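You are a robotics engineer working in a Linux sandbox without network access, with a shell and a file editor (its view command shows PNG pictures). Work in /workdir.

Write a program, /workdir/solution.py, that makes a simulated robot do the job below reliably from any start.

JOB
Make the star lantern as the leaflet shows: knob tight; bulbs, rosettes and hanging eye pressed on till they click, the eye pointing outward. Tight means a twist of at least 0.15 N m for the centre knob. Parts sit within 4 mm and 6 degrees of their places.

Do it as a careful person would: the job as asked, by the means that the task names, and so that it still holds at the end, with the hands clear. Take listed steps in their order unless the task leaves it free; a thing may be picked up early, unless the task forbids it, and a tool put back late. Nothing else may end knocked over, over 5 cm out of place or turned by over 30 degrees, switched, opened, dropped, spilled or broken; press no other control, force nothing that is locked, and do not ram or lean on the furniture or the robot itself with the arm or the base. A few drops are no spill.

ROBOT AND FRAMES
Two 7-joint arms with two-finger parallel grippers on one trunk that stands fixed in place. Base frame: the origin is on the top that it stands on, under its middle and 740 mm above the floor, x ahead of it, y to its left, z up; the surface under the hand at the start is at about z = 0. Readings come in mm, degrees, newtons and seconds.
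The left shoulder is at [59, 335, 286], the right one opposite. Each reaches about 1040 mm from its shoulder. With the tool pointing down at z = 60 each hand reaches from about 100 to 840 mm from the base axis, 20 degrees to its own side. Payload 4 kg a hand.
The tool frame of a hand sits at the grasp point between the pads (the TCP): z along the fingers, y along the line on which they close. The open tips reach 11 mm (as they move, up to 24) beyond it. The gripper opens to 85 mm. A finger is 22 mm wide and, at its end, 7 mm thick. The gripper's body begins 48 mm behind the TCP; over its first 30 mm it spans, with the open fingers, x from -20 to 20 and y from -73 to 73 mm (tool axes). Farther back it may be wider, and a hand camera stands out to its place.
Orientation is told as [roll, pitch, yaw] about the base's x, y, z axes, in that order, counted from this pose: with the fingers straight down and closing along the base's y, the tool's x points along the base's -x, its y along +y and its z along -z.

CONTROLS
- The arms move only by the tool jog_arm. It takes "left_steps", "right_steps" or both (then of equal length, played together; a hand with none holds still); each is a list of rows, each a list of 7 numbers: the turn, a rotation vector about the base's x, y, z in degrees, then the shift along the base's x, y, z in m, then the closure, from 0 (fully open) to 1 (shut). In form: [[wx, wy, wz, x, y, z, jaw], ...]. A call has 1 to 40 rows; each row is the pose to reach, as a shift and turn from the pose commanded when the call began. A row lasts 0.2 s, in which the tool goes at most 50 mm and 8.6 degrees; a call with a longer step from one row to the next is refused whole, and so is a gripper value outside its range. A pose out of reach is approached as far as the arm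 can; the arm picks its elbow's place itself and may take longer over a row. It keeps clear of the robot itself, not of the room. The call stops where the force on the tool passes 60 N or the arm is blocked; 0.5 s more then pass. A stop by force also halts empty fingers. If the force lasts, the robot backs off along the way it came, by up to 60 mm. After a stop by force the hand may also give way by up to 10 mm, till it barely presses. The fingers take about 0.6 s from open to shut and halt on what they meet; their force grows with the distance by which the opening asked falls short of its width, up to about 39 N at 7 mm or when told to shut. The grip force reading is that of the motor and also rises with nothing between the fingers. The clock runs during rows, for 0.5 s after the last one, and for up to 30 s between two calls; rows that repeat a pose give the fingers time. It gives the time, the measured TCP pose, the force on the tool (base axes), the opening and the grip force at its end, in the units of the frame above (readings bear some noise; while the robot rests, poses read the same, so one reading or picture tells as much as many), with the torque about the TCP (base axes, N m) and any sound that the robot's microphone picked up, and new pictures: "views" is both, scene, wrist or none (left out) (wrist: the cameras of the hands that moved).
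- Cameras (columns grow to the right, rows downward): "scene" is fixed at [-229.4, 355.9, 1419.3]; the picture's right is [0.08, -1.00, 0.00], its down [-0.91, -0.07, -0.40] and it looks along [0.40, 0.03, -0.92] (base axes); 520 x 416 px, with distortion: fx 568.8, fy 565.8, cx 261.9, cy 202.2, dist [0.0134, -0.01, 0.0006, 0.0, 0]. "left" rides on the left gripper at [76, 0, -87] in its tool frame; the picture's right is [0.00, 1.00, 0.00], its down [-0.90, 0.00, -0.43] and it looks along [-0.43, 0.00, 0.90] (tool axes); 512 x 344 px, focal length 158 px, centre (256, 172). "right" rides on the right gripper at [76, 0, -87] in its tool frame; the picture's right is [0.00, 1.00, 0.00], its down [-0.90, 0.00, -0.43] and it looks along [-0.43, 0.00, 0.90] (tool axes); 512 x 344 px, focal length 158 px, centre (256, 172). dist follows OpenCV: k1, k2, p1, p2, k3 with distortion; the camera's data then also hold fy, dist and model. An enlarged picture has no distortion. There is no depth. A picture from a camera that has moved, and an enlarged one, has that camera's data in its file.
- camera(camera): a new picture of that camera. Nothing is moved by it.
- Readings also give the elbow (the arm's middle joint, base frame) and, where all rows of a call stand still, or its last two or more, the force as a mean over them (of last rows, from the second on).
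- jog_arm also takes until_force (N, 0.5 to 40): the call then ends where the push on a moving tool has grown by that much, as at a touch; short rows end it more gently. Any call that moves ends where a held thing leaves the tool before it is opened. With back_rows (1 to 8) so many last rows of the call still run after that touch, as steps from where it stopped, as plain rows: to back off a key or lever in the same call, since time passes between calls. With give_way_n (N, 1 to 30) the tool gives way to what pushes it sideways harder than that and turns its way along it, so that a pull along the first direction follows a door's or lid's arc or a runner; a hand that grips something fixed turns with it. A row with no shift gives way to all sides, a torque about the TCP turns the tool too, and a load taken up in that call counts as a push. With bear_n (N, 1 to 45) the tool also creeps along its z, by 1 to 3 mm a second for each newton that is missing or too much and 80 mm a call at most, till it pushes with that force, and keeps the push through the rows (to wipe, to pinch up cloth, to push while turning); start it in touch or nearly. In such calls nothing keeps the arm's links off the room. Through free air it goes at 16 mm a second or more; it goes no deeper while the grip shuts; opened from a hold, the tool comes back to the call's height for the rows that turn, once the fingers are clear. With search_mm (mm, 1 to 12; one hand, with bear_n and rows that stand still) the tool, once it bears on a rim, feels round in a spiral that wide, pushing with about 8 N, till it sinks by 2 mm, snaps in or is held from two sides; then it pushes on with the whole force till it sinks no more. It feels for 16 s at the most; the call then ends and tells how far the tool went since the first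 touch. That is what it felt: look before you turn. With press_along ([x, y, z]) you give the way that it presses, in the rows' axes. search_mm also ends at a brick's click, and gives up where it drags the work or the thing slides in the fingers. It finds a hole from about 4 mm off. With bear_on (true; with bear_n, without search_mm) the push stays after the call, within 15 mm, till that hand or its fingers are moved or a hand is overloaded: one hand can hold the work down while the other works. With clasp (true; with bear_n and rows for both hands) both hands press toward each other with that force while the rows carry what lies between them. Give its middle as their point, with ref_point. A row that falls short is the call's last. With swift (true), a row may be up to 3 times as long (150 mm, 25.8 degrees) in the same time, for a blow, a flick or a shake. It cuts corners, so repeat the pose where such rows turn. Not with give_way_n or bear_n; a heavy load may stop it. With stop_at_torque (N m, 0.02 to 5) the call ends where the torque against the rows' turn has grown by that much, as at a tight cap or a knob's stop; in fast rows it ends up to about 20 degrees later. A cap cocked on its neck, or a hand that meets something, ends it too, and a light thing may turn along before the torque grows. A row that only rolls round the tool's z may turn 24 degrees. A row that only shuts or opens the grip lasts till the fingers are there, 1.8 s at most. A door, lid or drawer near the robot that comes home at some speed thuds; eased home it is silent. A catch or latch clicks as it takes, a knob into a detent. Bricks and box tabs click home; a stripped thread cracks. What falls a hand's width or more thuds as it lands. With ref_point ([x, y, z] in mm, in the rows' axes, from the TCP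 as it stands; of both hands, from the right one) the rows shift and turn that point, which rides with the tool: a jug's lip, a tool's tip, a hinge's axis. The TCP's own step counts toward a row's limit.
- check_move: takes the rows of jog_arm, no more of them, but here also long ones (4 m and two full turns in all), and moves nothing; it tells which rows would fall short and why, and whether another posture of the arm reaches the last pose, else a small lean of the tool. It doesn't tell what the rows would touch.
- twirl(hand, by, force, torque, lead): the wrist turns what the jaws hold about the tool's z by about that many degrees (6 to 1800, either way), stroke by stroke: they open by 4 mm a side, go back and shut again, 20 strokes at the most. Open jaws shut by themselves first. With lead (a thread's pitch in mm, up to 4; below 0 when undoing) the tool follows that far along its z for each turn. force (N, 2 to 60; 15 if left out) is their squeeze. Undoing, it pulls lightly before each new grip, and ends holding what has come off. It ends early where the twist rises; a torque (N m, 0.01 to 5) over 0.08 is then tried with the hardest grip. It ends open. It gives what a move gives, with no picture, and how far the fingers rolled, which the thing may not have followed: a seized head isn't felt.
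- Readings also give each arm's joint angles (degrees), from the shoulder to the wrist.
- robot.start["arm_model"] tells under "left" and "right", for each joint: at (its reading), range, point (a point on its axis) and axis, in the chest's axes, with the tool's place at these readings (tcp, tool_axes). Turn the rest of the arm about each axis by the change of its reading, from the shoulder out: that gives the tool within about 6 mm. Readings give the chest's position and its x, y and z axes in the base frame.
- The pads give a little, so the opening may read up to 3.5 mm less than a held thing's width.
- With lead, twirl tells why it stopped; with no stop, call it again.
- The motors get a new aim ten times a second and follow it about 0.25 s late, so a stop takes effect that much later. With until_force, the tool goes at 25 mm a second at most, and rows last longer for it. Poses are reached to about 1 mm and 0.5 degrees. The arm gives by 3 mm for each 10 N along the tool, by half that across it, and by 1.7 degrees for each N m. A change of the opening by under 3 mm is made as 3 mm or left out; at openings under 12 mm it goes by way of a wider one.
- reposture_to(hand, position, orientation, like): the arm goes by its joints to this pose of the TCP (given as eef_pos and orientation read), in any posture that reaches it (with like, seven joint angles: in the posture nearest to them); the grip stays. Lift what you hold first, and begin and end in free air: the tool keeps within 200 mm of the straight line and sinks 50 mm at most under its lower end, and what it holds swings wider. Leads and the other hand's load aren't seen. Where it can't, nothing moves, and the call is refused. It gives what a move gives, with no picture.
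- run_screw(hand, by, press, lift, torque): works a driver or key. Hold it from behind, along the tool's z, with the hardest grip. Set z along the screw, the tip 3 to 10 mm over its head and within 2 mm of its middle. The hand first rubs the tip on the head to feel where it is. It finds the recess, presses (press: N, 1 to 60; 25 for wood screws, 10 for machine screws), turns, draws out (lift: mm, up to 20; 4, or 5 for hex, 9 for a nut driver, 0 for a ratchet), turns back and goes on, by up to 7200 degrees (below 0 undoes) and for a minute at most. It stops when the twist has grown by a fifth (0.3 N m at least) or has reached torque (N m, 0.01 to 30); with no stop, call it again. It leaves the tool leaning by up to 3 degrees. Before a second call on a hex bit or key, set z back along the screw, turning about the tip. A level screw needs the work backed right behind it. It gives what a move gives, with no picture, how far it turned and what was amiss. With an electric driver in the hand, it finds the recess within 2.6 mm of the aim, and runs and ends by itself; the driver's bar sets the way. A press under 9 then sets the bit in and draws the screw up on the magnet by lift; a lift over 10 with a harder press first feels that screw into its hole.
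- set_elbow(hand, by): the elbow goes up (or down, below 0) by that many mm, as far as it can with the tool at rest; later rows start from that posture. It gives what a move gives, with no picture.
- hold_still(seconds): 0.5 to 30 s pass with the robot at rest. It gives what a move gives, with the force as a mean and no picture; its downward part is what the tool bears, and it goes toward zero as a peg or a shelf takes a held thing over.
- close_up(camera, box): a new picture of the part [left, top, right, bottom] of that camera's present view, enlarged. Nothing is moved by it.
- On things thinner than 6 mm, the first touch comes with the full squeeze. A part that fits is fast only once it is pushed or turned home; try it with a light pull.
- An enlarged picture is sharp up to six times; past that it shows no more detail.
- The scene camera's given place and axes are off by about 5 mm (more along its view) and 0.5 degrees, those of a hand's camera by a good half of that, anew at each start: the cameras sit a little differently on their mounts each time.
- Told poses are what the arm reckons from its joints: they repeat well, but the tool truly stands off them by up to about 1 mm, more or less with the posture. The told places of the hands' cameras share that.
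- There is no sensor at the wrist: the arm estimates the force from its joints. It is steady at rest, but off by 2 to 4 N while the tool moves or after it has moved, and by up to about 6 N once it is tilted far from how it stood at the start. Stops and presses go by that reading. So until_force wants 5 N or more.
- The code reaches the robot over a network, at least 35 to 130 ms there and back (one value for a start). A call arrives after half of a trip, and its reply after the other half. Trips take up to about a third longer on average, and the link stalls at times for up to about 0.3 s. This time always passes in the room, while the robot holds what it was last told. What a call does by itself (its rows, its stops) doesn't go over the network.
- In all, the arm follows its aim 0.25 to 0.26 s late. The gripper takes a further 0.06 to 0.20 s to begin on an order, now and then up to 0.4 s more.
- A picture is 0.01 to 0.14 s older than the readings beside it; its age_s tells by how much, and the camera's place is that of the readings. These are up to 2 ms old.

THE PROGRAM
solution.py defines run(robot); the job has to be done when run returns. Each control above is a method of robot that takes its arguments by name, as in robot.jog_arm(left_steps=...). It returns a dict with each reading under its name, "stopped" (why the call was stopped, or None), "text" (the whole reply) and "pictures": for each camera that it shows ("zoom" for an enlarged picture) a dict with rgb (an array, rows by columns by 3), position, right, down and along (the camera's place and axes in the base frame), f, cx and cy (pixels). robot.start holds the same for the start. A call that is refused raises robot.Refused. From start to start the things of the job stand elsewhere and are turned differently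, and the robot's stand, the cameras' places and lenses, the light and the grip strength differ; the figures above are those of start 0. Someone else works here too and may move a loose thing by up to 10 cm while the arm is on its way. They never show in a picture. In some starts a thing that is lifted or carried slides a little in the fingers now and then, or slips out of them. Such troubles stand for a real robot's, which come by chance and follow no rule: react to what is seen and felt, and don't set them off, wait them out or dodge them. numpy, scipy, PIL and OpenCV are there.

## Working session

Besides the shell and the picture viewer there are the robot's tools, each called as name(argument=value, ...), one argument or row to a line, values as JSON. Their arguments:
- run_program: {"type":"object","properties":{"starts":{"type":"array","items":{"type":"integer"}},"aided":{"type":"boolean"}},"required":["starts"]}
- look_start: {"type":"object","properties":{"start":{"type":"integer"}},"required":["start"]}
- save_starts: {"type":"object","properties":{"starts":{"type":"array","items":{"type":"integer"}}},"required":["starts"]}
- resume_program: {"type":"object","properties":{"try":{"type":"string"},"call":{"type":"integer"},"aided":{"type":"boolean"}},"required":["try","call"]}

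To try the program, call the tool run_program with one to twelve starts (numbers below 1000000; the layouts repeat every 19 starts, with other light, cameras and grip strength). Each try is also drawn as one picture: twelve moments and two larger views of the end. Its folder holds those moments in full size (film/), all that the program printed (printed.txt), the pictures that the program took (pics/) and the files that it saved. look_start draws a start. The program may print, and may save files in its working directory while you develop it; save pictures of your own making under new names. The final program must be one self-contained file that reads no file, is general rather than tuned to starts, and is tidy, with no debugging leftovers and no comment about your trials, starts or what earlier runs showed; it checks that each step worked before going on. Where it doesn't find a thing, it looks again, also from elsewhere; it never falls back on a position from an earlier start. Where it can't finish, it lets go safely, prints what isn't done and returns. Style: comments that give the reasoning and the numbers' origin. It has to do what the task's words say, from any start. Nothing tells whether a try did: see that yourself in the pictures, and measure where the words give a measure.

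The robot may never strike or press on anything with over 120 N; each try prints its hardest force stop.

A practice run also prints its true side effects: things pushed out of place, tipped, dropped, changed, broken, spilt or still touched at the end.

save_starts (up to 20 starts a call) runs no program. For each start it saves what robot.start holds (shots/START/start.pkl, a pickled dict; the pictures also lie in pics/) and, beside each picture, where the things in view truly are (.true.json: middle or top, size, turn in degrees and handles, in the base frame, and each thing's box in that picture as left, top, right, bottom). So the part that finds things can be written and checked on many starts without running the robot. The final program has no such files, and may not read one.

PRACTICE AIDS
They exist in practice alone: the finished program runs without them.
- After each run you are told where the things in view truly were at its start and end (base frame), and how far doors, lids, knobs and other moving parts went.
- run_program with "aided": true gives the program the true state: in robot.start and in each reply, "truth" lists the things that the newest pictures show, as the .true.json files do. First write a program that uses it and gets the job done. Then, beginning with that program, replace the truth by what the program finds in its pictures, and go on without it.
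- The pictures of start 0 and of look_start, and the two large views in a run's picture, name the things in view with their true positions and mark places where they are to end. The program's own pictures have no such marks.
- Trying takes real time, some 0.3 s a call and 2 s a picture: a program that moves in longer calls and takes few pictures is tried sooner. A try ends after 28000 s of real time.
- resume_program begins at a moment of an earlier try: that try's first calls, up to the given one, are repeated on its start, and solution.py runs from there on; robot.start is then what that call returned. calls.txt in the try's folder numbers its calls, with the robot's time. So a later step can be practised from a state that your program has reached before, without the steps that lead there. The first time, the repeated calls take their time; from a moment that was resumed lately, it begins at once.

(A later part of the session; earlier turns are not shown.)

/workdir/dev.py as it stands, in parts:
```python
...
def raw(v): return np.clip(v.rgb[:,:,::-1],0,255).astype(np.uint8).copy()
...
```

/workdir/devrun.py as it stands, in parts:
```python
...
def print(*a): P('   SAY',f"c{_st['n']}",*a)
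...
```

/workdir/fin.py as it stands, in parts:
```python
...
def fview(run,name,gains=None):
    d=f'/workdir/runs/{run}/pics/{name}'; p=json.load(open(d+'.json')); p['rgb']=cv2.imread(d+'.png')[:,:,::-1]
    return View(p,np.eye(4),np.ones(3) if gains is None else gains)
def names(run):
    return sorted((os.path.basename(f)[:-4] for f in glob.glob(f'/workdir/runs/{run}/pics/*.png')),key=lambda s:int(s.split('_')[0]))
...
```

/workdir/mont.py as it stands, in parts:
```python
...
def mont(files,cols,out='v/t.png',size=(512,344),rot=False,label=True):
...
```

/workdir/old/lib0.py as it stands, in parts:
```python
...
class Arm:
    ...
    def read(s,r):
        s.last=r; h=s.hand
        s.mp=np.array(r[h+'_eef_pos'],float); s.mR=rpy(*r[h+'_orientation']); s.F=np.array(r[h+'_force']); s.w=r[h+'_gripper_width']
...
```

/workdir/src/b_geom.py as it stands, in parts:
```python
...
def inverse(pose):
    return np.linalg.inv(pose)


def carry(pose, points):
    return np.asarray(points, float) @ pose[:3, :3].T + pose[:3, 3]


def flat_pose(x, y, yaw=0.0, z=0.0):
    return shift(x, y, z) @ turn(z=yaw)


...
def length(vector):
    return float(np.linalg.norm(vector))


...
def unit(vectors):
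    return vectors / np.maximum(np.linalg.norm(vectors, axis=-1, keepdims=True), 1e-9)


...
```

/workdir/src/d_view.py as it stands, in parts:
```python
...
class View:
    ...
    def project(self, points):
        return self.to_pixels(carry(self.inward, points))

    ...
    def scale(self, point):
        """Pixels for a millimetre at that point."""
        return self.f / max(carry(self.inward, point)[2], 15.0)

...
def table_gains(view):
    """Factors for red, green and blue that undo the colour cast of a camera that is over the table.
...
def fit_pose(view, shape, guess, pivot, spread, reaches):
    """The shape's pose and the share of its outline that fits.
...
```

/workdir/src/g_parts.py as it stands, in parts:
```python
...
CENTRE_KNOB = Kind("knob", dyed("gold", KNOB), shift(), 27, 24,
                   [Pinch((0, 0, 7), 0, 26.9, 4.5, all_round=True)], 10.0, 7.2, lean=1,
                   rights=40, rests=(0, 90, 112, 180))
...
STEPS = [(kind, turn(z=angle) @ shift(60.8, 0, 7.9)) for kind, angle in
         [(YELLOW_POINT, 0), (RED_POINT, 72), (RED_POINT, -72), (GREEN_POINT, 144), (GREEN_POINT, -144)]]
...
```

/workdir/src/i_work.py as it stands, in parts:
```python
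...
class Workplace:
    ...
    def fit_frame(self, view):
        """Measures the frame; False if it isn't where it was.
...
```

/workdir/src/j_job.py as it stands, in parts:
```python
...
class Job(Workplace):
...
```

run_program(
  starts=[1012,1013,1014,1015,1016,1017,1018,1019,1020,1021,1022,1023],
)

```text
start 1012: the program ran to its end; ended at 1575 s after 1088 calls; force stops 0; side effects: none; picture: runs/031_start1012/film.png
truly, at the start (base frame, mm): yellow star point middle [123.0, 178.0, 11.0], turned 42.0 degrees; red star point middle [523.0, 219.0, 11.0], turned -92.0 degrees; green star point middle [447.0, 371.0, 11.0], turned 31.0 degrees; green star point middle [372.0, 199.0, 11.0], turned -95.0 degrees; red star point middle [225.0, 362.0, 11.0], turned 179.0 degrees; centre flower middle [581.0, -281.0, 7.0], turned -84.0 degrees; fairy bulb middle [267.0, -350.0, 9.0], turned 163.0 degrees; fairy bulb middle [216.0, -446.0, 9.0], turned 147.0 degrees; fairy bulb middle [660.0, -481.0, 9.0], turned 57.0 degrees; fairy bulb middle [356.0, -481.0, 8.0], turned -66.0 degrees; fairy bulb middle [439.0, -468.0, 9.0], turned -75.0 degrees; white rosette middle [461.0, -305.0, 11.0], turned -80.0 degrees; white rosette middle [457.0, -232.0, 11.0], turned -128.0 degrees; white rosette middle [446.0, -399.0, 11.0], turned -116.0 degrees; white rosette middle [737.0, -348.0, 11.0], turned 170.0 degrees; white rosette middle [184.0, -271.0, 11.0], turned -124.0 degrees
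truly, at the end (base frame, mm): yellow star point middle [474.0, -40.0, 18.0], turned 0.0 degrees; red star point middle [417.0, -116.0, 18.0], turned -72.0 degrees; green star point middle [329.0, 8.0, 18.0], turned 144.0 degrees; green star point middle [329.0, -86.0, 18.0], turned -144.0 degrees; red star point middle [419.0, 37.0, 18.0], turned 73.0 degrees; centre flower middle [393.0, -40.0, 23.0], turned 89.0 degrees; fairy bulb middle [454.0, -40.0, 26.0], turned -170.0 degrees; white rosette middle [350.0, 100.0, 19.0], turned -13.0 degrees; white rosette middle [511.0, -127.0, 19.0], turned -121.0 degrees; white rosette middle [513.0, 45.0, 19.0], turned -69.0 degrees; white rosette middle [347.0, -178.0, 19.0], turned -44.0 degrees; white rosette middle [248.0, -38.0, 19.0], turned -108.0 degrees; centre knob middle [394.0, -39.0, 39.0], turned 98.0 degrees; hanging eye middle [571.0, -41.0, 16.0], turned -91.0 degrees; green cake cup middle [270.0, -555.0, 19.0], turned -90.0 degrees; steaming rack middle [300.0, -694.0, 12.0], turned -90.0 degrees

start 1013: the program ran to its end; ended at 1916 s after 1283 calls; force stops 0; side effects: none; picture: runs/031_start1013/film.png
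truly, at the start (base frame, mm): yellow star point middle [187.0, 157.0, 11.0], turned 101.0 degrees; red star point middle [458.0, 152.0, 11.0], turned -82.0 degrees; green star point middle [519.0, 327.0, 11.0], turned 31.0 degrees; green star point middle [333.0, 178.0, 11.0], turned -92.0 degrees; red star point middle [203.0, 325.0, 11.0], turned 159.0 degrees; centre flower middle [478.0, -313.0, 7.0], turned -60.0 degrees; fairy bulb middle [371.0, -329.0, 9.0], turned 97.0 degrees; fairy bulb middle [343.0, -413.0, 9.0], turned 157.0 degrees; fairy bulb middle [121.0, -211.0, 9.0], turned 89.0 degrees; fairy bulb middle [580.0, -453.0, 9.0], turned 31.0 degrees; fairy bulb middle [234.0, -435.0, 9.0], turned 91.0 degrees; white rosette middle [155.0, -300.0, 11.0], turned -140.0 degrees; white rosette middle [612.0, -374.0, 11.0], turned -20.0 degrees; white rosette middle [143.0, -538.0, 11.0], turned 146.0 degrees; white rosette middle [664.0, -452.0, 11.0], turned -98.0 degrees; white rosette middle [414.0, -441.0, 11.0], turned -139.0 degrees
truly, at the end (base frame, mm): yellow star point middle [399.0, -88.0, 18.0], turned -6.0 degrees; red star point middle [337.0, -160.0, 18.0], turned -77.0 degrees; green star point middle [258.0, -29.0, 18.0], turned 139.0 degrees; green star point middle [250.0, -124.0, 19.0], turned -147.0 degrees; red star point middle [350.0, -7.0, 18.0], turned 67.0 degrees; centre flower middle [318.0, -81.0, 23.0], turned -96.0 degrees; fairy bulb middle [342.0, -26.0, 26.0], turned 55.0 degrees; fairy bulb middle [273.0, -42.0, 26.0], turned 139.0 degrees; fairy bulb middle [378.0, -86.0, 26.0], turned -99.0 degrees; fairy bulb middle [333.0, -139.0, 26.0], turned -62.0 degrees; fairy bulb middle [267.0, -112.0, 26.0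], turned -29.0 degrees; white rosette middle [173.0, -70.0, 19.0], turned 138.0 degrees; white rosette middle [284.0, 61.0, 19.0], turned 77.0 degrees; white rosette middle [430.0, -176.0, 19.0], turned -45.0 degrees; white rosette middle [263.0, -216.0, 19.0], turned 74.0 degrees; white rosette middle [443.0, -5.0, 19.0], turned -80.0 degrees
green point: it wouldn't go on
rosette: the arm couldn't reach
eye: the arm couldn't reach

start 1014: the program ran to its end; ended at 2104 s after 1511 calls; force stops 0; side effects: none; picture: runs/031_start1014/film.png
truly, at the start (base frame, mm): yellow star point middle [181.0, 244.0, 11.0], turned -107.0 degrees; red star point middle [547.0, 241.0, 11.0], turned 6.0 degrees; green star point middle [607.0, 375.0, 11.0], turned -82.0 degrees; green star point middle [386.0, 206.0, 11.0], turned -80.0 degrees; red star point middle [406.0, 352.0, 11.0], turned -80.0 degrees; centre flower middle [551.0, -245.0, 7.0], turned -94.0 degrees; fairy bulb middle [197.0, -417.0, 9.0], turned 77.0 degrees; fairy bulb middle [694.0, -279.0, 9.0], turned -110.0 degrees; fairy bulb middle [174.0, -37.0, 9.0], turned -14.0 degrees; fairy bulb middle [432.0, -353.0, 9.0], turned -103.0 degrees; fairy bulb middle [380.0, -413.0, 9.0], turned 74.0 degrees; white rosette middle [149.0, -282.0, 11.0], turned 179.0 degrees; white rosette middle [571.0, -363.0, 11.0], turned -32.0 degrees; white rosette middle [444.0, -479.0, 11.0], turned -124.0 degrees; white rosette middle [434.0, -253.0, 11.0], turned 137.0 degrees; white rosette middle [482.0, -412.0, 11.0], turned 20.0 degrees
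truly, at the end (base frame, mm): yellow star point middle [475.0, -41.0, 18.0], turned 0.0 degrees; red star point middle [420.0, -118.0, 18.0], turned -71.0 degrees; green star point middle [330.0, -89.0, 18.0], turned -143.0 degrees; green star point middle [330.0, 6.0, 19.0], turned 144.0 degrees; red star point middle [419.0, 35.0, 18.0], turned 72.0 degrees; centre flower middle [395.0, -42.0, 23.0], turned -54.0 degrees; fairy bulb middle [413.0, 16.0, 26.0], turned -53.0 degrees; fairy bulb middle [454.0, -41.0, 26.0], turned -180.0 degrees; fairy bulb middle [413.0, -98.0, 26.0], turned -47.0 degrees; fairy bulb middle [346.0, -7.0, 26.0], turned -33.0 degrees; fairy bulb middle [346.0, -77.0, 26.0], turned -56.0 degrees; white rosette middle [350.0, -181.0, 19.0], turned 175.0 degrees; white rosette middle [349.0, 97.0, 19.0], turned 32.0 degrees; white rosette middle [512.0, 45.0, 19.0], turned -73.0 degrees; white rosette middle [513.0, -127.0, 19.0], turned 145.0 degrees; white rosette middle [248.0, -42.0, 19.0], turned -16.0 degrees
rosette: it isn't on its seat
rosette: the arm couldn't reach

start 1015: the program ran to its end; ended at 1679 s after 1193 calls; force stops 0; side effects: none; picture: runs/031_start1015/film.png
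truly, at the start (base frame, mm): yellow star point middle [158.0, 523.0, 11.0], turned 176.0 degrees; red star point middle [510.0, 504.0, 11.0], turned -83.0 degrees; green star point middle [560.0, 662.0, 11.0], turned 17.0 degrees; green star point middle [405.0, 509.0, 11.0], turned -85.0 degrees; red star point middle [291.0, 652.0, 11.0], turned 89.0 degrees; centre flower middle [509.0, 17.0, 7.0], turned 104.0 degrees; fairy bulb middle [247.0, 78.0, 9.0], turned -141.0 degrees; fairy bulb middle [401.0, 43.0, 9.0], turned 96.0 degrees; fairy bulb middle [173.0, -171.0, 9.0], turned 164.0 degrees; fairy bulb middle [582.0, -95.0, 9.0], turned -179.0 degrees; fairy bulb middle [243.0, -13.0, 9.0], turned -156.0 degrees; white rosette middle [142.0, 0.0, 11.0], turned -155.0 degrees; white rosette middle [258.0, -101.0, 11.0], turned -79.0 degrees; white rosette middle [515.0, -79.0, 11.0], turned 160.0 degrees; white rosette middle [630.0, -15.0, 11.0], turned -180.0 degrees; white rosette middle [585.0, -135.0, 11.0], turned -23.0 degrees
truly, at the end (base frame, mm): yellow star point middle [478.0, 258.0, 18.0], turned -1.0 degrees; red star point middle [420.0, 184.0, 18.0], turned -73.0 degrees; green star point middle [331.0, 215.0, 18.0], turned -146.0 degrees; green star point middle [334.0, 310.0, 18.0], turned 141.0 degrees; red star point middle [425.0, 336.0, 19.0], turned 70.0 degrees; centre flower middle [397.0, 261.0, 23.0], turned -164.0 degrees; fairy bulb middle [348.0, 227.0, 26.0], turned -71.0 degrees; fairy bulb middle [457.0, 259.0, 26.0], turned 127.0 degrees; fairy bulb middle [414.0, 203.0, 26.0], turned -69.0 degrees; fairy bulb middle [349.0, 297.0, 26.0], turned -98.0 degrees; white rosette middle [251.0, 265.0, 19.0], turned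 130.0 degrees; white rosette middle [355.0, 401.0, 19.0], turned -3.0 degrees; white rosette middle [517.0, 344.0, 19.0], turned -150.0 degrees; white rosette middle [513.0, 172.0, 19.0], turned 157.0 degrees; white rosette middle [349.0, 123.0, 19.0], turned 11.0 degrees; centre knob middle [397.0, 261.0, 39.0], turned -90.0 degrees
bulb: it isn't on its seat

start 1016: the program ran to its end; ended at 1799 s after 1281 calls; force stops 0; side effects: none; picture: runs/031_start1016/film.png
truly, at the start (base frame, mm): yellow star point middle [275.0, 198.0, 11.0], turned 165.0 degrees; red star point middle [598.0, 228.0, 11.0], turned -2.0 degrees; green star point middle [562.0, 360.0, 11.0], turned -42.0 degrees; green star point middle [407.0, 200.0, 11.0], turned -85.0 degrees; red star point middle [283.0, 392.0, 11.0], turned 7.0 degrees; centre flower middle [696.0, -350.0, 7.0], turned -70.0 degrees; fairy bulb middle [450.0, -347.0, 9.0], turned -2.0 degrees; fairy bulb middle [191.0, -371.0, 9.0], turned -23.0 degrees; fairy bulb middle [218.0, -428.0, 9.0], turned -135.0 degrees; fairy bulb middle [279.0, -462.0, 9.0], turned 47.0 degrees; fairy bulb middle [180.0, -165.0, 9.0], turned -101.0 degrees; white rosette middle [443.0, -274.0, 11.0], turned -158.0 degrees; white rosette middle [526.0, -463.0, 11.0], turned -124.0 degrees; white rosette middle [541.0, -332.0, 11.0], turned 173.0 degrees; white rosette middle [388.0, -420.0, 11.0], turned -7.0 degrees; white rosette middle [457.0, -415.0, 11.0], turned 118.0 degrees
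truly, at the end (base frame, mm): yellow star point middle [475.0, -40.0, 18.0], turned 0.0 degrees; red star point middle [419.0, 37.0, 18.0], turned 71.0 degrees; green star point middle [329.0, 8.0, 19.0], turned 145.0 degrees; green star point middle [328.0, -87.0, 18.0], turned -144.0 degrees; red star point middle [419.0, -117.0, 18.0], turned -72.0 degrees; centre flower middle [394.0, -40.0, 23.0], turned -163.0 degrees; fairy bulb middle [412.0, -97.0, 26.0], turned 37.0 degrees; fairy bulb middle [345.0, -4.0, 26.0], turned 39.0 degrees; fairy bulb middle [345.0, -75.0, 26.0], turned -160.0 degrees; fairy bulb middle [454.0, -40.0, 26.0], turned -157.0 degrees; fairy bulb middle [412.0, 18.0, 26.0], turned -77.0 degrees; white rosette middle [349.0, 99.0, 19.0], turned -129.0 degrees; white rosette middle [349.0, -178.0, 19.0], turned -81.0 degrees; white rosette middle [248.0, -40.0, 19.0], turned -123.0 degrees; white rosette middle [512.0, -125.0, 19.0], turned 49.0 degrees; white rosette middle [512.0, 46.0, 19.0], turned 167.0 degrees
bulb: it slipped in the fingers
bulb: it slipped in the fingers
flower: the fingers didn't get hold of it

start 1017: the program ran to its end; ended at 1582 s after 1121 calls; force stops 0; side effects: none; picture: runs/031_start1017/film.png
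truly, at the start (base frame, mm): yellow star point middle [166.0, 175.0, 11.0], turned 89.0 degrees; red star point middle [497.0, 248.0, 11.0], turned -91.0 degrees; green star point middle [477.0, 400.0, 11.0], turned -177.0 degrees; green star point middle [383.0, 204.0, 11.0], turned -97.0 degrees; red star point middle [217.0, 326.0, 11.0], turned 7.0 degrees; centre flower middle [533.0, -256.0, 7.0], turned 92.0 degrees; fairy bulb middle [615.0, -418.0, 9.0], turned 121.0 degrees; fairy bulb middle [129.0, -405.0, 9.0], turned -91.0 degrees; fairy bulb middle [649.0, -332.0, 9.0], turned -110.0 degrees; fairy bulb middle [205.0, -195.0, 9.0], turned 88.0 degrees; fairy bulb middle [237.0, -258.0, 9.0], turned -111.0 degrees; white rosette middle [412.0, -296.0, 11.0], turned -103.0 degrees; white rosette middle [440.0, -233.0, 11.0], turned 83.0 degrees; white rosette middle [146.0, -242.0, 11.0], turned -69.0 degrees; white rosette middle [508.0, -410.0, 11.0], turned 2.0 degrees; white rosette middle [571.0, -341.0, 11.0], turned 95.0 degrees
truly, at the end (base frame, mm): yellow star point middle [472.0, -36.0, 18.0], turned -1.0 degrees; red star point middle [416.0, 42.0, 19.0], turned 72.0 degrees; green star point middle [326.0, 12.0, 18.0], turned 144.0 degrees; green star point middle [326.0, -82.0, 18.0], turned -144.0 degrees; red star point middle [415.0, -111.0, 18.0], turned -72.0 degrees; centre flower middle [391.0, -35.0, 23.0], turned 162.0 degrees; fairy bulb middle [450.0, -35.0, 26.0], turned -1.0 degrees; fairy bulb middle [409.0, -92.0, 26.0], turned -128.0 degrees; fairy bulb middle [409.0, 22.0, 26.0], turned 22.0 degrees; fairy bulb middle [342.0, 0.0, 26.0], turned 39.0 degrees; fairy bulb middle [342.0, -70.0, 26.0], turned -144.0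 degrees; white rosette middle [346.0, -174.0, 19.0], turned -80.0 degrees; white rosette middle [345.0, 104.0, 19.0], turned 134.0 degrees; white rosette middle [244.0, -35.0, 19.0], turned -148.0 degrees; white rosette middle [509.0, -121.0, 19.0], turned 41.0 degrees; white rosette middle [508.0, 51.0, 19.0], turned 140.0 degrees
rosette: the arm couldn't reach

start 1018: the program ran to its end; ended at 1702 s after 1183 calls; force stops 0; side effects: none; picture: runs/031_start1018/film.png
truly, at the start (base frame, mm): yellow star point middle [257.0, 231.0, 11.0], turned 14.0 degrees; red star point middle [519.0, 199.0, 11.0], turned -86.0 degrees; green star point middle [466.0, 361.0, 11.0], turned -84.0 degrees; green star point middle [393.0, 197.0, 11.0], turned -92.0 degrees; red star point middle [250.0, 351.0, 11.0], turned -165.0 degrees; centre flower middle [568.0, -250.0, 7.0], turned -91.0 degrees; fairy bulb middle [205.0, -212.0, 9.0], turned 55.0 degrees; fairy bulb middle [648.0, -484.0, 9.0], turned -21.0 degrees; fairy bulb middle [462.0, -324.0, 9.0], turned -120.0 degrees; fairy bulb middle [605.0, -320.0, 9.0], turned -1.0 degrees; fairy bulb middle [220.0, -290.0, 9.0], turned 105.0 degrees; white rosette middle [254.0, -443.0, 11.0], turned -93.0 degrees; white rosette middle [678.0, -245.0, 11.0], turned -36.0 degrees; white rosette middle [614.0, -388.0, 11.0], turned 109.0 degrees; white rosette middle [392.0, -300.0, 11.0], turned 175.0 degrees; white rosette middle [462.0, -260.0, 11.0], turned -93.0 degrees
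truly, at the end (base frame, mm): yellow star point middle [475.0, -42.0, 18.0], turned -1.0 degrees; red star point middle [419.0, -117.0, 18.0], turned -72.0 degrees; green star point middle [329.0, -87.0, 18.0], turned -144.0 degrees; green star point middle [330.0, 7.0, 18.0], turned 143.0 degrees; red star point middle [420.0, 36.0, 19.0], turned 72.0 degrees; centre flower middle [395.0, -41.0, 23.0], turned -55.0 degrees; fairy bulb middle [346.0, -5.0, 26.0], turned 23.0 degrees; fairy bulb middle [455.0, -41.0, 26.0], turned 120.0 degrees; fairy bulb middle [413.0, -98.0, 26.0], turned 60.0 degrees; fairy bulb middle [346.0, -75.0, 26.0], turned 83.0 degrees; fairy bulb middle [414.0, 16.0, 26.0], turned -27.0 degrees; white rosette middle [249.0, -39.0, 19.0], turned -12.0 degrees; white rosette middle [351.0, 99.0, 19.0], turned 99.0 degrees; white rosette middle [512.0, -127.0, 19.0], turned 131.0 degrees; white rosette middle [513.0, 44.0, 19.0], turned -90.0 degrees; white rosette middle [349.0, -179.0, 19.0], turned -80.0 degrees
eye: it slipped in the fingers

start 1019: the program ran to its end; ended at 1496 s after 1036 calls; force stops 0; side effects: none; picture: runs/031_start1019/film.png
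truly, at the start (base frame, mm): yellow star point middle [218.0, 212.0, 11.0], turned 155.0 degrees; red star point middle [635.0, 271.0, 11.0], turned -35.0 degrees; green star point middle [501.0, 366.0, 11.0], turned -84.0 degrees; green star point middle [401.0, 206.0, 11.0], turned -98.0 degrees; red star point middle [367.0, 352.0, 11.0], turned -102.0 degrees; centre flower middle [606.0, -348.0, 7.0], turned 97.0 degrees; fairy bulb middle [410.0, -324.0, 9.0], turned -58.0 degrees; fairy bulb middle [396.0, -375.0, 9.0], turned -41.0 degrees; fairy bulb middle [465.0, -331.0, 9.0], turned -24.0 degrees; fairy bulb middle [592.0, -454.0, 9.0], turned 29.0 degrees; fairy bulb middle [359.0, -245.0, 9.0], turned 65.0 degrees; white rosette middle [223.0, -249.0, 11.0], turned -70.0 degrees; white rosette middle [409.0, -431.0, 11.0], turned 169.0 degrees; white rosette middle [230.0, -408.0, 11.0], turned 156.0 degrees; white rosette middle [555.0, -236.0, 11.0], turned -30.0 degrees; white rosette middle [459.0, -261.0, 11.0], turned 76.0 degrees
truly, at the end (base frame, mm): yellow star point middle [472.0, -38.0, 18.0], turned -1.0 degrees; red star point middle [418.0, 38.0, 18.0], turned 71.0 degrees; green star point middle [327.0, 10.0, 18.0], turned 144.0 degrees; green star point middle [326.0, -84.0, 18.0], turned -145.0 degrees; red star point middle [416.0, -114.0, 18.0], turned -72.0 degrees; centre flower middle [392.0, -37.0, 23.0], turned 90.0 degrees; fairy bulb middle [411.0, 19.0, 26.0], turned 72.0 degrees; fairy bulb middle [344.0, -2.0, 26.0], turned 144.0 degrees; fairy bulb middle [343.0, -73.0, 26.0], turned 81.0 degrees; white rosette middle [246.0, -37.0, 19.0], turned -59.0 degrees; white rosette middle [348.0, 101.0, 19.0],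 turned 35.0 degrees; white rosette middle [346.0, -176.0, 19.0], turned 120.0 degrees; centre knob middle [392.0, -38.0, 39.0], turned 84.0 degrees; hanging eye middle [569.0, -39.0, 16.0], turned -91.0 degrees; green cake cup middle [270.0, -555.0, 19.0], turned -90.0 degrees; steaming rack middle [300.0, -694.0, 12.0], turned -90.0 degrees
green point: it has been moved

start 1020: the program ran to its end; ended at 1577 s after 1113 calls; force stops 0; side effects: none; picture: runs/031_start1020/film.png
truly, at the start (base frame, mm): yellow star point middle [242.0, 213.0, 11.0], turned -107.0 degrees; red star point middle [510.0, 217.0, 11.0], turned -79.0 degrees; green star point middle [504.0, 378.0, 11.0], turned -98.0 degrees; green star point middle [379.0, 199.0, 11.0], turned -82.0 degrees; red star point middle [398.0, 356.0, 11.0], turned -84.0 degrees; centre flower middle [592.0, -258.0, 7.0], turned -74.0 degrees; fairy bulb middle [194.0, -215.0, 9.0], turned 100.0 degrees; fairy bulb middle [267.0, -232.0, 9.0], turned 148.0 degrees; fairy bulb middle [260.0, -284.0, 9.0], turned 93.0 degrees; fairy bulb middle [516.0, -260.0, 9.0], turned 107.0 degrees; fairy bulb middle [258.0, -463.0, 9.0], turned 80.0 degrees; white rosette middle [409.0, -408.0, 11.0], turned 63.0 degrees; white rosette middle [557.0, -410.0, 11.0], turned -35.0 degrees; white rosette middle [736.0, -329.0, 11.0], turned 31.0 degrees; white rosette middle [392.0, -254.0, 11.0], turned -164.0 degrees; white rosette middle [395.0, -484.0, 11.0], turned -154.0 degrees
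truly, at the end (base frame, mm): yellow star point middle [466.0, -41.0, 18.0], turned -3.0 degrees; red star point middle [412.0, 38.0, 18.0], turned 71.0 degrees; green star point middle [318.0, -82.0, 18.0], turned -147.0 degrees; green star point middle [322.0, 13.0, 18.0], turned 142.0 degrees; red star point middle [407.0, -115.0, 18.0], turned -74.0 degrees; centre flower middle [385.0, -37.0, 23.0], turned 52.0 degrees; fairy bulb middle [406.0, 19.0, 26.0], turned 148.0 degrees; fairy bulb middle [338.0, 0.0, 26.0], turned 143.0 degrees; fairy bulb middle [445.0, -39.0, 26.0], turned -140.0 degrees; fairy bulb middle [401.0, -95.0, 26.0], turned -7.0 degrees; fairy bulb middle [335.0, -70.0, 26.0], turned 17.0 degrees; white rosette middle [506.0, 44.0, 19.0], turned 170.0 degrees; white rosette middle [239.0, -31.0, 19.0], turned 42.0 degrees; white rosette middle [335.0, -174.0, 19.0], turned 176.0 degrees; white rosette middle [345.0, 103.0, 19.0], turned -119.0 degrees; white rosette middle [500.0, -127.0, 19.0], turned -145.0 degrees

start 1021: the program ran to its end; ended at 1613 s after 1136 calls; force stops 0; side effects: none; picture: runs/031_start1021/film.png
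truly, at the start (base frame, mm): yellow star point middle [161.0, 205.0, 11.0], turned -81.0 degrees; red star point middle [480.0, 185.0, 11.0], turned 99.0 degrees; green star point middle [451.0, 342.0, 11.0], turned -140.0 degrees; green star point middle [295.0, 154.0, 11.0], turned -78.0 degrees; red star point middle [264.0, 300.0, 11.0], turned -93.0 degrees; centre flower middle [510.0, -359.0, 7.0], turned -80.0 degrees; fairy bulb middle [377.0, -475.0, 9.0], turned 74.0 degrees; fairy bulb middle [263.0, -268.0, 9.0], turned -179.0 degrees; fairy bulb middle [201.0, -453.0, 9.0], turned 93.0 degrees; fairy bulb middle [147.0, -296.0, 9.0], turned -69.0 degrees; fairy bulb middle [477.0, -469.0, 9.0], turned 32.0 degrees; white rosette middle [373.0, -296.0, 11.0], turned -11.0 degrees; white rosette middle [359.0, -400.0, 11.0], turned 104.0 degrees; white rosette middle [562.0, -478.0, 11.0], turned -131.0 degrees; white rosette middle [484.0, -528.0, 11.0], turned 123.0 degrees; white rosette middle [653.0, -381.0, 11.0], turned 83.0 degrees
truly, at the end (base frame, mm): yellow star point middle [420.0, -95.0, 18.0], turned 0.0 degrees; red star point middle [365.0, -171.0, 18.0], turned -72.0 degrees; green star point middle [275.0, -143.0, 18.0], turned -143.0 degrees; green star point middle [274.0, -48.0, 18.0], turned 145.0 degrees; red star point middle [364.0, -18.0, 18.0], turned 72.0 degrees; centre flower middle [339.0, -95.0, 23.0], turned -18.0 degrees; fairy bulb middle [358.0, -38.0, 26.0], turned 14.0 degrees; fairy bulb middle [291.0, -130.0, 26.0], turned 115.0 degrees; fairy bulb middle [291.0, -60.0, 26.0], turned 94.0 degrees; fairy bulb middle [358.0, -152.0, 26.0], turned -30.0 degrees; fairy bulb middle [400.0, -95.0, 26.0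], turned 35.0 degrees; white rosette middle [294.0, 44.0, 19.0], turned 50.0 degrees; white rosette middle [457.0, -9.0, 19.0], turned 156.0 degrees; white rosette middle [458.0, -180.0, 19.0], turned -90.0 degrees; white rosette middle [295.0, -234.0, 19.0], turned 166.0 degrees; white rosette middle [194.0, -95.0, 19.0], turned -146.0 degrees
yellow point: it has been moved

start 1022: the program ran to its end; ended at 1572 s after 1124 calls; force stops 0; side effects: none; picture: runs/031_start1022/film.png
truly, at the start (base frame, mm): yellow star point middle [284.0, 196.0, 11.0], turned -89.0 degrees; red star point middle [536.0, 226.0, 11.0], turned -80.0 degrees; green star point middle [460.0, 344.0, 11.0], turned -90.0 degrees; green star point middle [414.0, 212.0, 11.0], turned -91.0 degrees; red star point middle [304.0, 354.0, 11.0], turned -74.0 degrees; centre flower middle [630.0, -466.0, 7.0], turned -105.0 degrees; fairy bulb middle [147.0, -219.0, 9.0], turned 46.0 degrees; fairy bulb middle [276.0, -231.0, 9.0], turned -71.0 degrees; fairy bulb middle [633.0, -362.0, 9.0], turned -29.0 degrees; fairy bulb middle [201.0, -310.0, 9.0], turned -1.0 degrees; fairy bulb middle [274.0, -353.0, 9.0], turned 129.0 degrees; white rosette middle [196.0, -379.0, 11.0], turned -48.0 degrees; white rosette middle [494.0, -295.0, 11.0], turned 125.0 degrees; white rosette middle [389.0, -372.0, 11.0], turned -28.0 degrees; white rosette middle [696.0, -334.0, 11.0], turned 166.0 degrees; white rosette middle [410.0, -246.0, 11.0], turned -139.0 degrees
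truly, at the end (base frame, mm): yellow star point middle [476.0, -36.0, 18.0], turned 2.0 degrees; red star point middle [422.0, -113.0, 18.0], turned -70.0 degrees; green star point middle [329.0, 8.0, 18.0], turned 146.0 degrees; green star point middle [332.0, -87.0, 18.0], turned -143.0 degrees; red star point middle [418.0, 40.0, 19.0], turned 75.0 degrees; centre flower middle [396.0, -37.0, 23.0], turned -16.0 degrees; fairy bulb middle [413.0, 20.0, 26.0], turned -62.0 degrees; fairy bulb middle [455.0, -37.0, 26.0], turned 167.0 degrees; fairy bulb middle [415.0, -94.0, 26.0], turned -55.0 degrees; fairy bulb middle [348.0, -74.0, 26.0], turned 62.0 degrees; fairy bulb middle [346.0, -4.0, 26.0], turned -5.0 degrees; white rosette middle [250.0, -41.0, 19.0], turned -154.0 degrees; white rosette middle [512.0, 50.0, 19.0], turned 160.0 degrees; white rosette middle [515.0, -121.0, 19.0], turned 18.0 degrees; white rosette middle [353.0, -178.0, 19.0], turned -77.0 degrees; white rosette middle [347.0, 100.0, 19.0], turned -91.0 degrees

start 1023: the program ran to its end; ended at 1666 s after 1218 calls; force stops 0; side effects: none; picture: runs/031_start1023/film.png
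truly, at the start (base frame, mm): yellow star point middle [274.0, 180.0, 11.0], turned -164.0 degrees; red star point middle [512.0, 206.0, 11.0], turned -88.0 degrees; green star point middle [628.0, 347.0, 11.0], turned -102.0 degrees; green star point middle [413.0, 207.0, 11.0], turned -93.0 degrees; red star point middle [404.0, 366.0, 11.0], turned -141.0 degrees; centre flower middle [450.0, -257.0, 7.0], turned -122.0 degrees; fairy bulb middle [149.0, -149.0, 9.0], turned 4.0 degrees; fairy bulb middle [235.0, -252.0, 9.0], turned -58.0 degrees; fairy bulb middle [560.0, -339.0, 9.0], turned -99.0 degrees; fairy bulb middle [527.0, -464.0, 9.0], turned 141.0 degrees; fairy bulb middle [418.0, -343.0, 9.0], turned 71.0 degrees; white rosette middle [537.0, -277.0, 11.0], turned -10.0 degrees; white rosette middle [416.0, -406.0, 11.0], turned 49.0 degrees; white rosette middle [153.0, -258.0, 11.0], turned 152.0 degrees; white rosette middle [193.0, -79.0, 11.0], turned -158.0 degrees; white rosette middle [583.0, -414.0, 11.0], turned -77.0 degrees
truly, at the end (base frame, mm): red star point middle [409.0, 30.0, 18.0], turned 72.0 degrees; green star point middle [318.0, -93.0, 18.0], turned -144.0 degrees; green star point middle [320.0, 2.0, 18.0], turned 143.0 degrees; centre flower middle [384.0, -47.0, 23.0], turned -127.0 degrees; fairy bulb middle [336.0, -11.0, 26.0], turned -67.0 degrees; fairy bulb middle [334.0, -81.0, 26.0], turned 82.0 degrees; white rosette middle [341.0, 93.0, 19.0], turned 29.0 degrees; white rosette middle [336.0, -185.0, 19.0], turned 101.0 degrees; white rosette middle [238.0, -44.0, 19.0], turned -138.0 degrees; hanging eye middle [561.0, -50.0, 16.0], turned -91.0 degrees; green cake cup middle [270.0, -555.0, 19.0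], turned -90.0 degrees; steaming rack middle [300.0, -694.0, 12.0], turned -90.0 degrees; purple cake cup middle [350.0, -552.0, 19.0], turned 4.0 degrees; green cake cup middle [430.0, -558.0, 19.0], turned 98.0 degrees; spacer tube middle [265.0, -840.0, 16.0], turned -90.0 degrees; steaming rack middle [498.0, -694.0, 12.0], turned -90.0 degrees
bulb: the arm couldn't reach
rosette: it slipped in the fingers
```

```bash
cd /workdir; cat fin.py | cut -c1-200; ls runs/031_start1013 runs/031_start1013/film; ls runs/031_start1013/pics | tail -6; for s in $(seq 1012 1023); do echo $s $(cat runs/031_start$s/printed.txt | tr '\n' ';'); done
```

```text
from dev import *
def fview(run,name,gains=None):
    d=f'/workdir/runs/{run}/pics/{name}'; p=json.load(open(d+'.json')); p['rgb']=cv2.imread(d+'.png')[:,:,::-1]
    return View(p,np.eye(4),np.ones(3) if gains is None else gains)
def names(run):
    return sorted((os.path.basename(f)[:-4] for f in glob.glob(f'/workdir/runs/{run}/pics/*.png')),key=lambda s:int(s.split('_')[0]))
def top(view,c,z,r=60,k=3):
    g=np.arange(-r,r,1/k); P=np.dstack([c[0]-g[:,None]+0*g,c[1]-g[None]+0*g[:,None],z+0*g[None]+0*g[:,None]])
    return np.clip(sample(view.rgb,view.project(P)),0,255).astype(np.uint8)[:,:,::-1].copy()
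runs/031_start1013:
calls.txt
film
film.png
pics
printed.txt
solution.py

runs/031_start1013/film:
00_0s.png
01_49s.png
02_105s.png
03_171s.png
04_288s.png
05_452s.png
06_694s.png
07_858s.png
08_1056s.png
09_1299s.png
10_1599s.png
11_1916s.png
985_zoom.json
985_zoom.png
989_zoom.json
989_zoom.png
994_zoom.json
994_zoom.png
1012
1013 green point: it wouldn't go on;rosette: the arm couldn't reach;eye: the arm couldn't reach;
1014 rosette: it isn't on its seat;rosette: the arm couldn't reach;
1015 bulb: it isn't on its seat;
1016 bulb: it slipped in the fingers;bulb: it slipped in the fingers;flower: the fingers didn't get hold of it;
1017 rosette: the arm couldn't reach;
1018 eye: it slipped in the fingers;
1019 green point: it has been moved;
1020
1021 yellow point: it has been moved;
1022
1023 bulb: the arm couldn't reach;rosette: it slipped in the fingers;
```

```bash
cd /workdir && ./p <<'E'
from fin import *
im=cv2.imread('/workdir/runs/031_start1013/film.png'); print(im.shape, cv2.imread('/workdir/runs/031_start1013/film/11_1916s.png').shape)
E
```

```text
(1000, 1280, 3) (400, 640, 3)
```

View /workdir/runs/031_start1013/film.png

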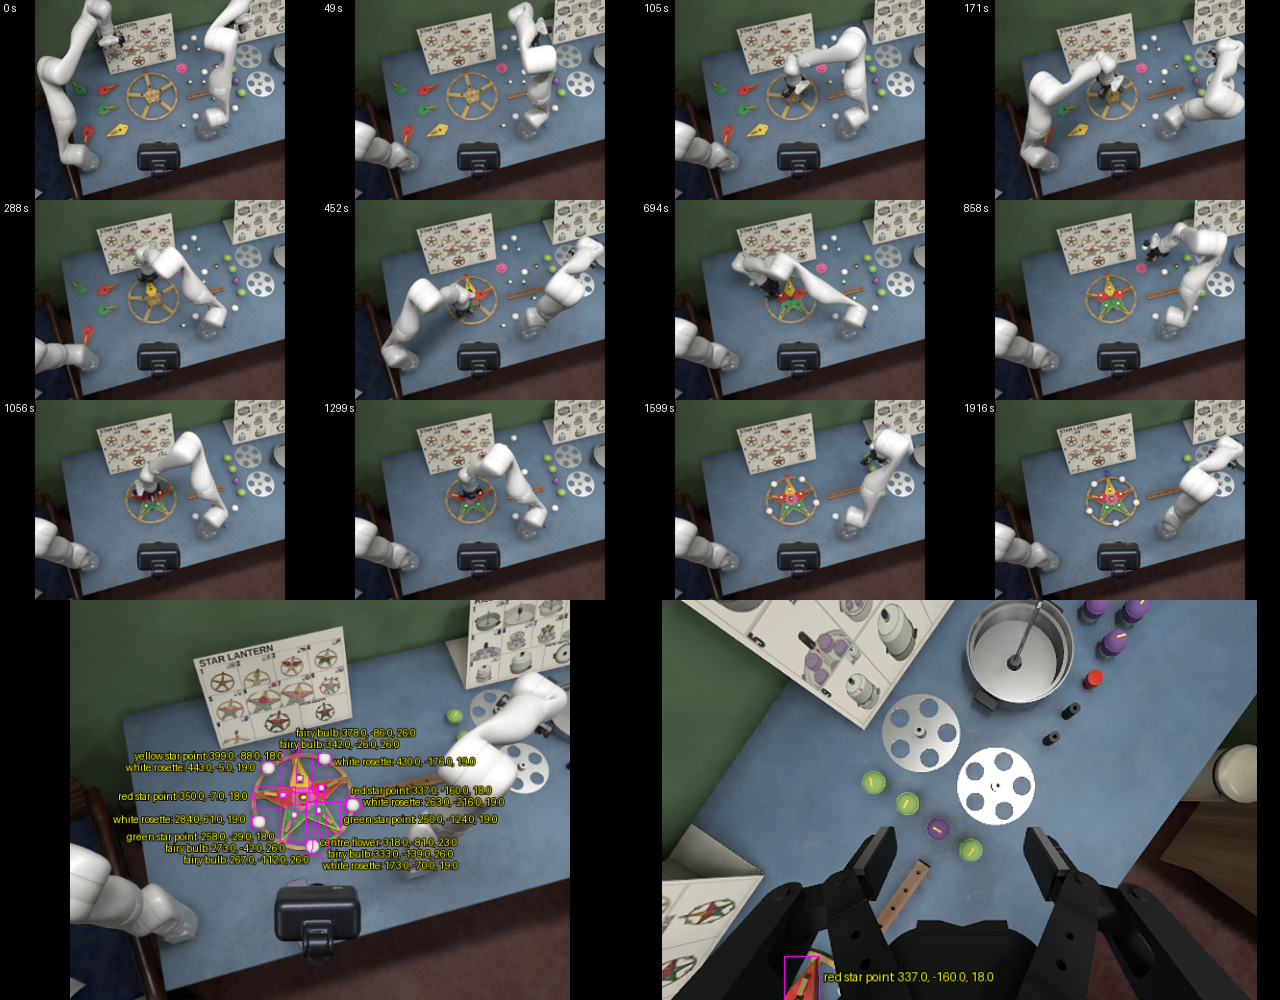

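```bash
cd /workdir && ./p <<'E'
from fin import *
ims=[]
for s in range(1012,1024):
    f=sorted(glob.glob(f'/workdir/runs/031_start{s}/film/11_*.png'))[0]; im=cv2.imread(f)
    h=cv2.cvtColor(im,cv2.COLOR_BGR2HSV); m=((h[...,0]>155)&(h[...,0]<172)&(h[...,1]>90)&(h[...,2]>120)).astype(np.float32)
    y,x=np.unravel_index(cv2.GaussianBlur(m,(0,0),5).argmax(),m.shape)
    c=cv2.warpAffine(im,np.array([[2.4,0,192-2.4*x],[0,2.4,205-2.4*y]]),(384,384),flags=cv2.INTER_CUBIC)
    cv2.putText(c,str(s),(3,16),0,.6,(0,255,255),2); ims.append(c)
mont(ims,4,size=(384,384))
E
```

```text
(no output)
```

View /workdir/v/t.png

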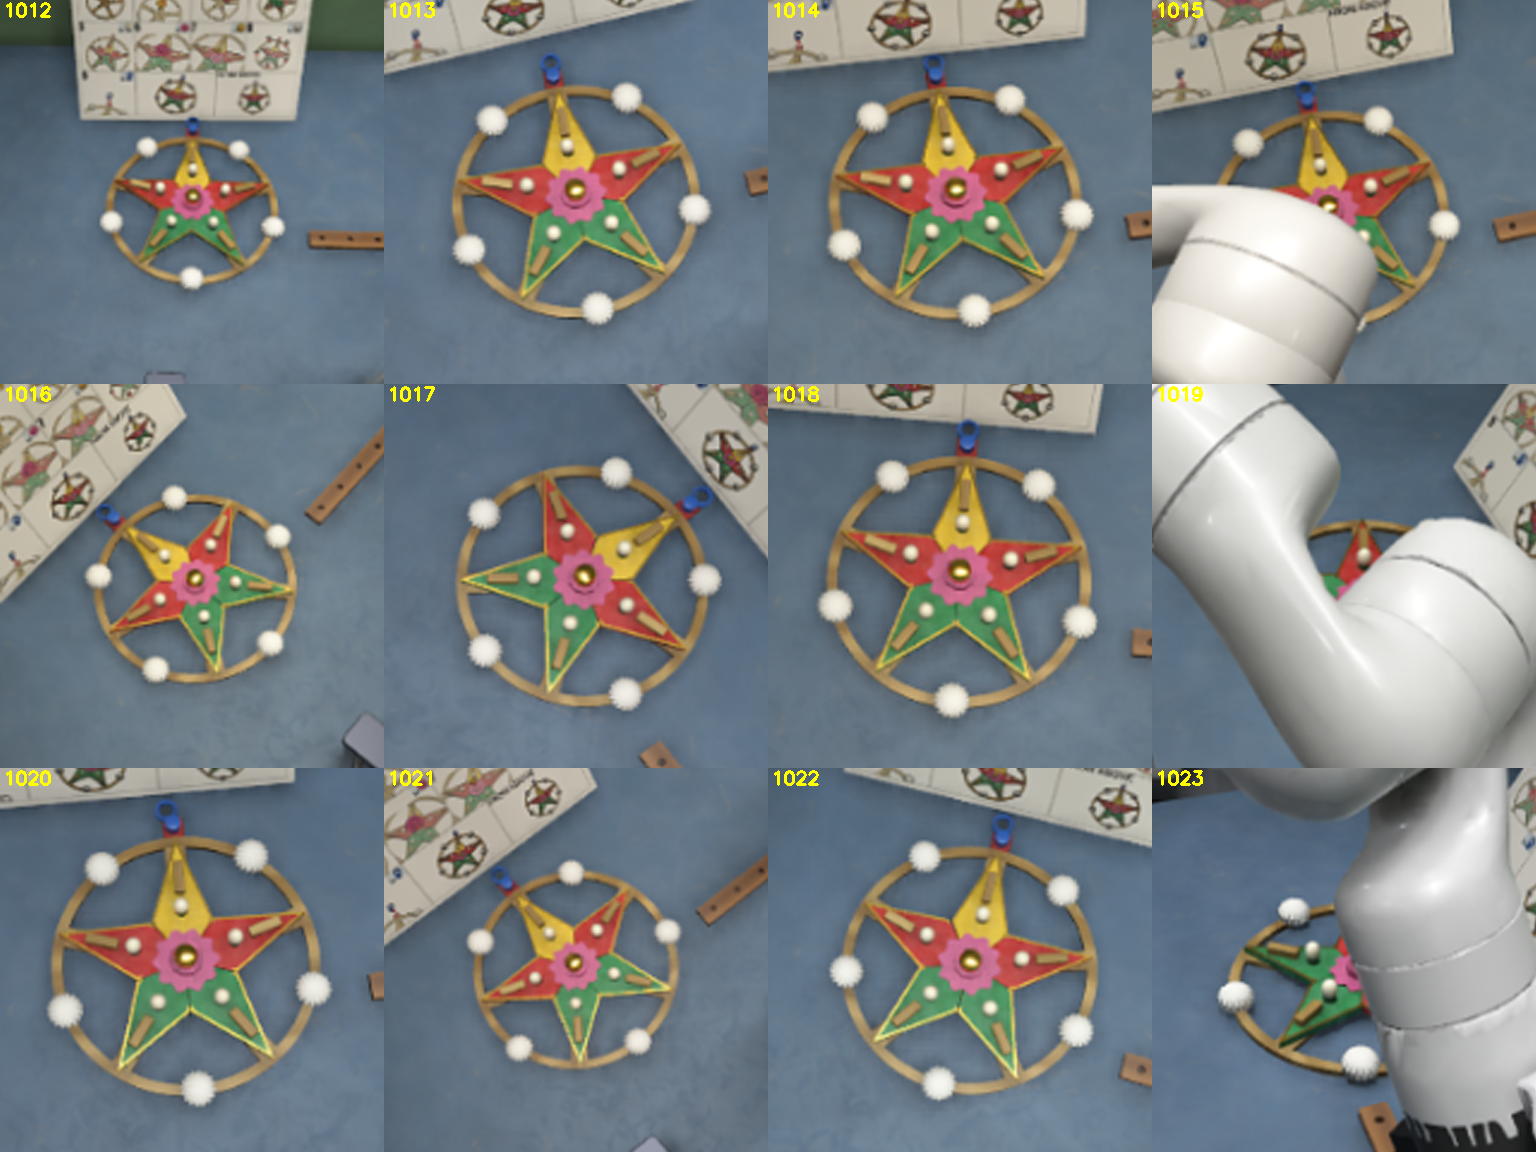

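```bash
cd /workdir && ./p <<'E'
from fin import *
C={1012:(393.5,-39.5,0),1013:(318,-81,-5),1014:(395,-41.5,0),1015:(397,261,-1.5),1016:(394,-40,0),1017:(391,-35,0),1018:(395,-41,0),1019:(392,-37.5,-.5),1020:(385,-37,-2),1021:(339,-95,0),1022:(396,-37,2),1023:(384,-47,0)}
ims=[]
for s,(x,y,h) in C.items():
    run=f'031_start{s}'; ns=names(run); best=None
    for nm in ns[::-1][:45]:
        if 'zoom' in nm: continue
        v=fview(run,nm); c=np.array([x,y,39.]); q=v.project(c); d=carry(v.inward,c)
        if d[2]>60 and 70<q[0]<440 and 20<q[1]<175 and length(d)<420:
            best=(nm,v,c); break
    if best is None: print(s,'none'); continue
    nm,v,c=best; k=min(4,150/ (v.scale(c)*95)); q=v.project(c)
    im=cv2.warpAffine(raw(v),np.array([[k,0,192-k*q[0]],[0,k,150-k*q[1]]]),(384,300),flags=cv2.INTER_CUBIC)
    cv2.putText(im,f'{s} {nm} of {ns[-1]}',(3,16),0,.5,(0,255,255),1); ims.append(im)
mont(ims,4,size=(384,300))
for s in C:
    L=open(f'/workdir/runs/031_start{s}/calls.txt').read().split('\n'); i=[n for n,l in enumerate(L) if 'twirl' in l]
    print(s,len(i),L[i[-1]] if i else None)
E
```

```text
1018 none
1023 none
1012 1 564 868.8 s twirl
1013 1 587 940.0 s twirl
1014 1 613 926.7 s twirl
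1015 1 644 926.6 s twirl
1016 1 811 1213.1 s twirl
1017 1 597 892.5 s twirl
1018 1 642 961.7 s twirl
1019 1 570 882.5 s twirl
1020 1 620 923.1 s twirl
1021 1 661 999.6 s twirl
1022 1 622 917.8 s twirl
1023 1 599 876.5 s twirl
```

View /workdir/v/t.png

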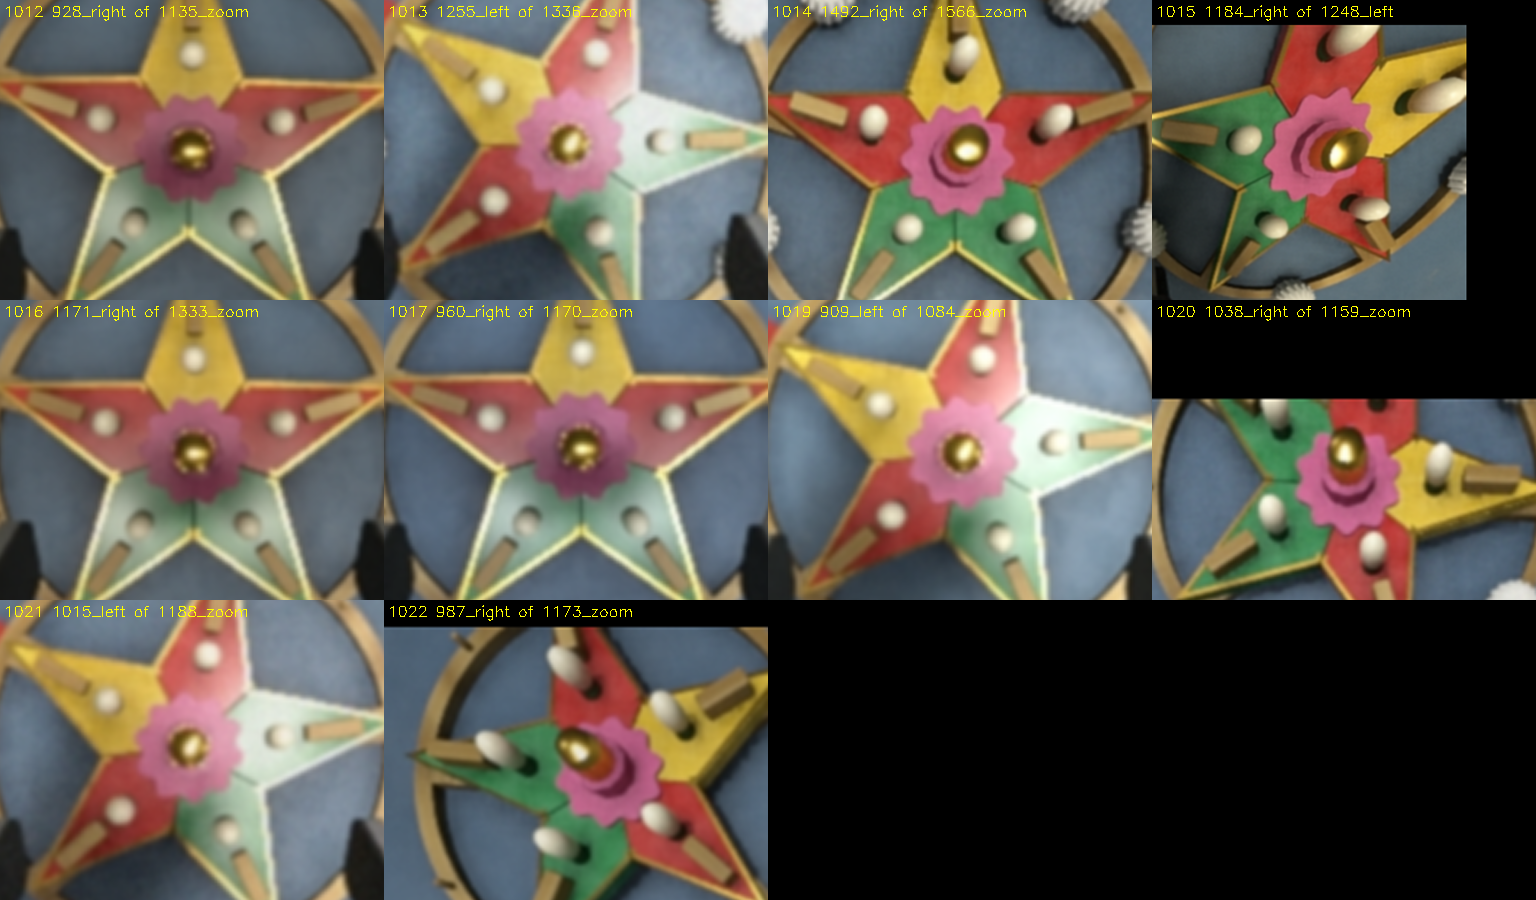

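```bash
cd /workdir && ./p <<'E'
from fin import *
C={1012:(393.5,-39.5,0),1013:(318,-81,-5),1014:(395,-41.5,0),1015:(397,261,-1.5),1016:(394,-40,0),1017:(391,-35,0),1018:(395,-41,0),1019:(392,-37.5,-.5),1020:(385,-37,-2),1021:(339,-95,0),1022:(396,-37,2),1023:(384,-47,0)}
ims=[]
for s in (1018,1019,1023):
    run=f'031_start{s}'; c=np.array([*C[s][:2],20.]); got=[]
    for nm in names(run)[::-1][:40]:
        if 'zoom' in nm: continue
        v=fview(run,nm); q=v.project(c); d=carry(v.inward,c)
        if d[2]>30 and 0<q[0]<512 and -20<q[1]<344: got.append((nm,v))
        if len(got)==3: break
    for nm,v in got:
        im=raw(v); cv2.putText(im,f'{s} {nm}',(3,16),0,.5,(0,255,255),1); ims.append(im)
mont(ims,3,size=(512,344))
# knob height against the frame, in slanted views taken after it was tightened
j=Job.__new__(Job); j.mounted=STEPS[:11]
for s,(x,y,h) in C.items():
    run=f'031_start{s}'; out=[]
    for nm in names(run)[::-1][:50]:
        if 'zoom' in nm: continue
        v=fview(run,nm); c=np.array([x,y,39.]); q=v.project(c); ray=unit(c-v.eye[:3,3]); d=length(c-v.eye[:3,3])
        if not(carry(v.inward,c)[2]>40 and 20<q[0]<492 and 15<q[1]<(175 if 150<q[0]<360 else 150) and d<260 and ray[2]>-.87): continue
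        v=fview(run,nm,table_gains(v)); j.frame=flat_pose(x,y,h)
        if not j.fit_frame(v): continue
        v.masks['gold']|=v.masks['wood']
        due=j.frame@STEPS[11][1]
        p,sh=fit_pose(v,CENTRE_KNOB.shape,due,due,(.3,.3,4,.01,.01,.01),(5,3,2,1.5))
        if sh>.3: out.append(round(float((inverse(due)@p)[2,3]),1))
    print(s,out)
E
```

```text
1012 [-1.0]
1013 []
1014 []
1015 [-1.5]
1016 []
1017 [-0.6]
1018 []
1019 [1.3]
1020 []
1021 []
1022 []
1023 [-2.2]
```

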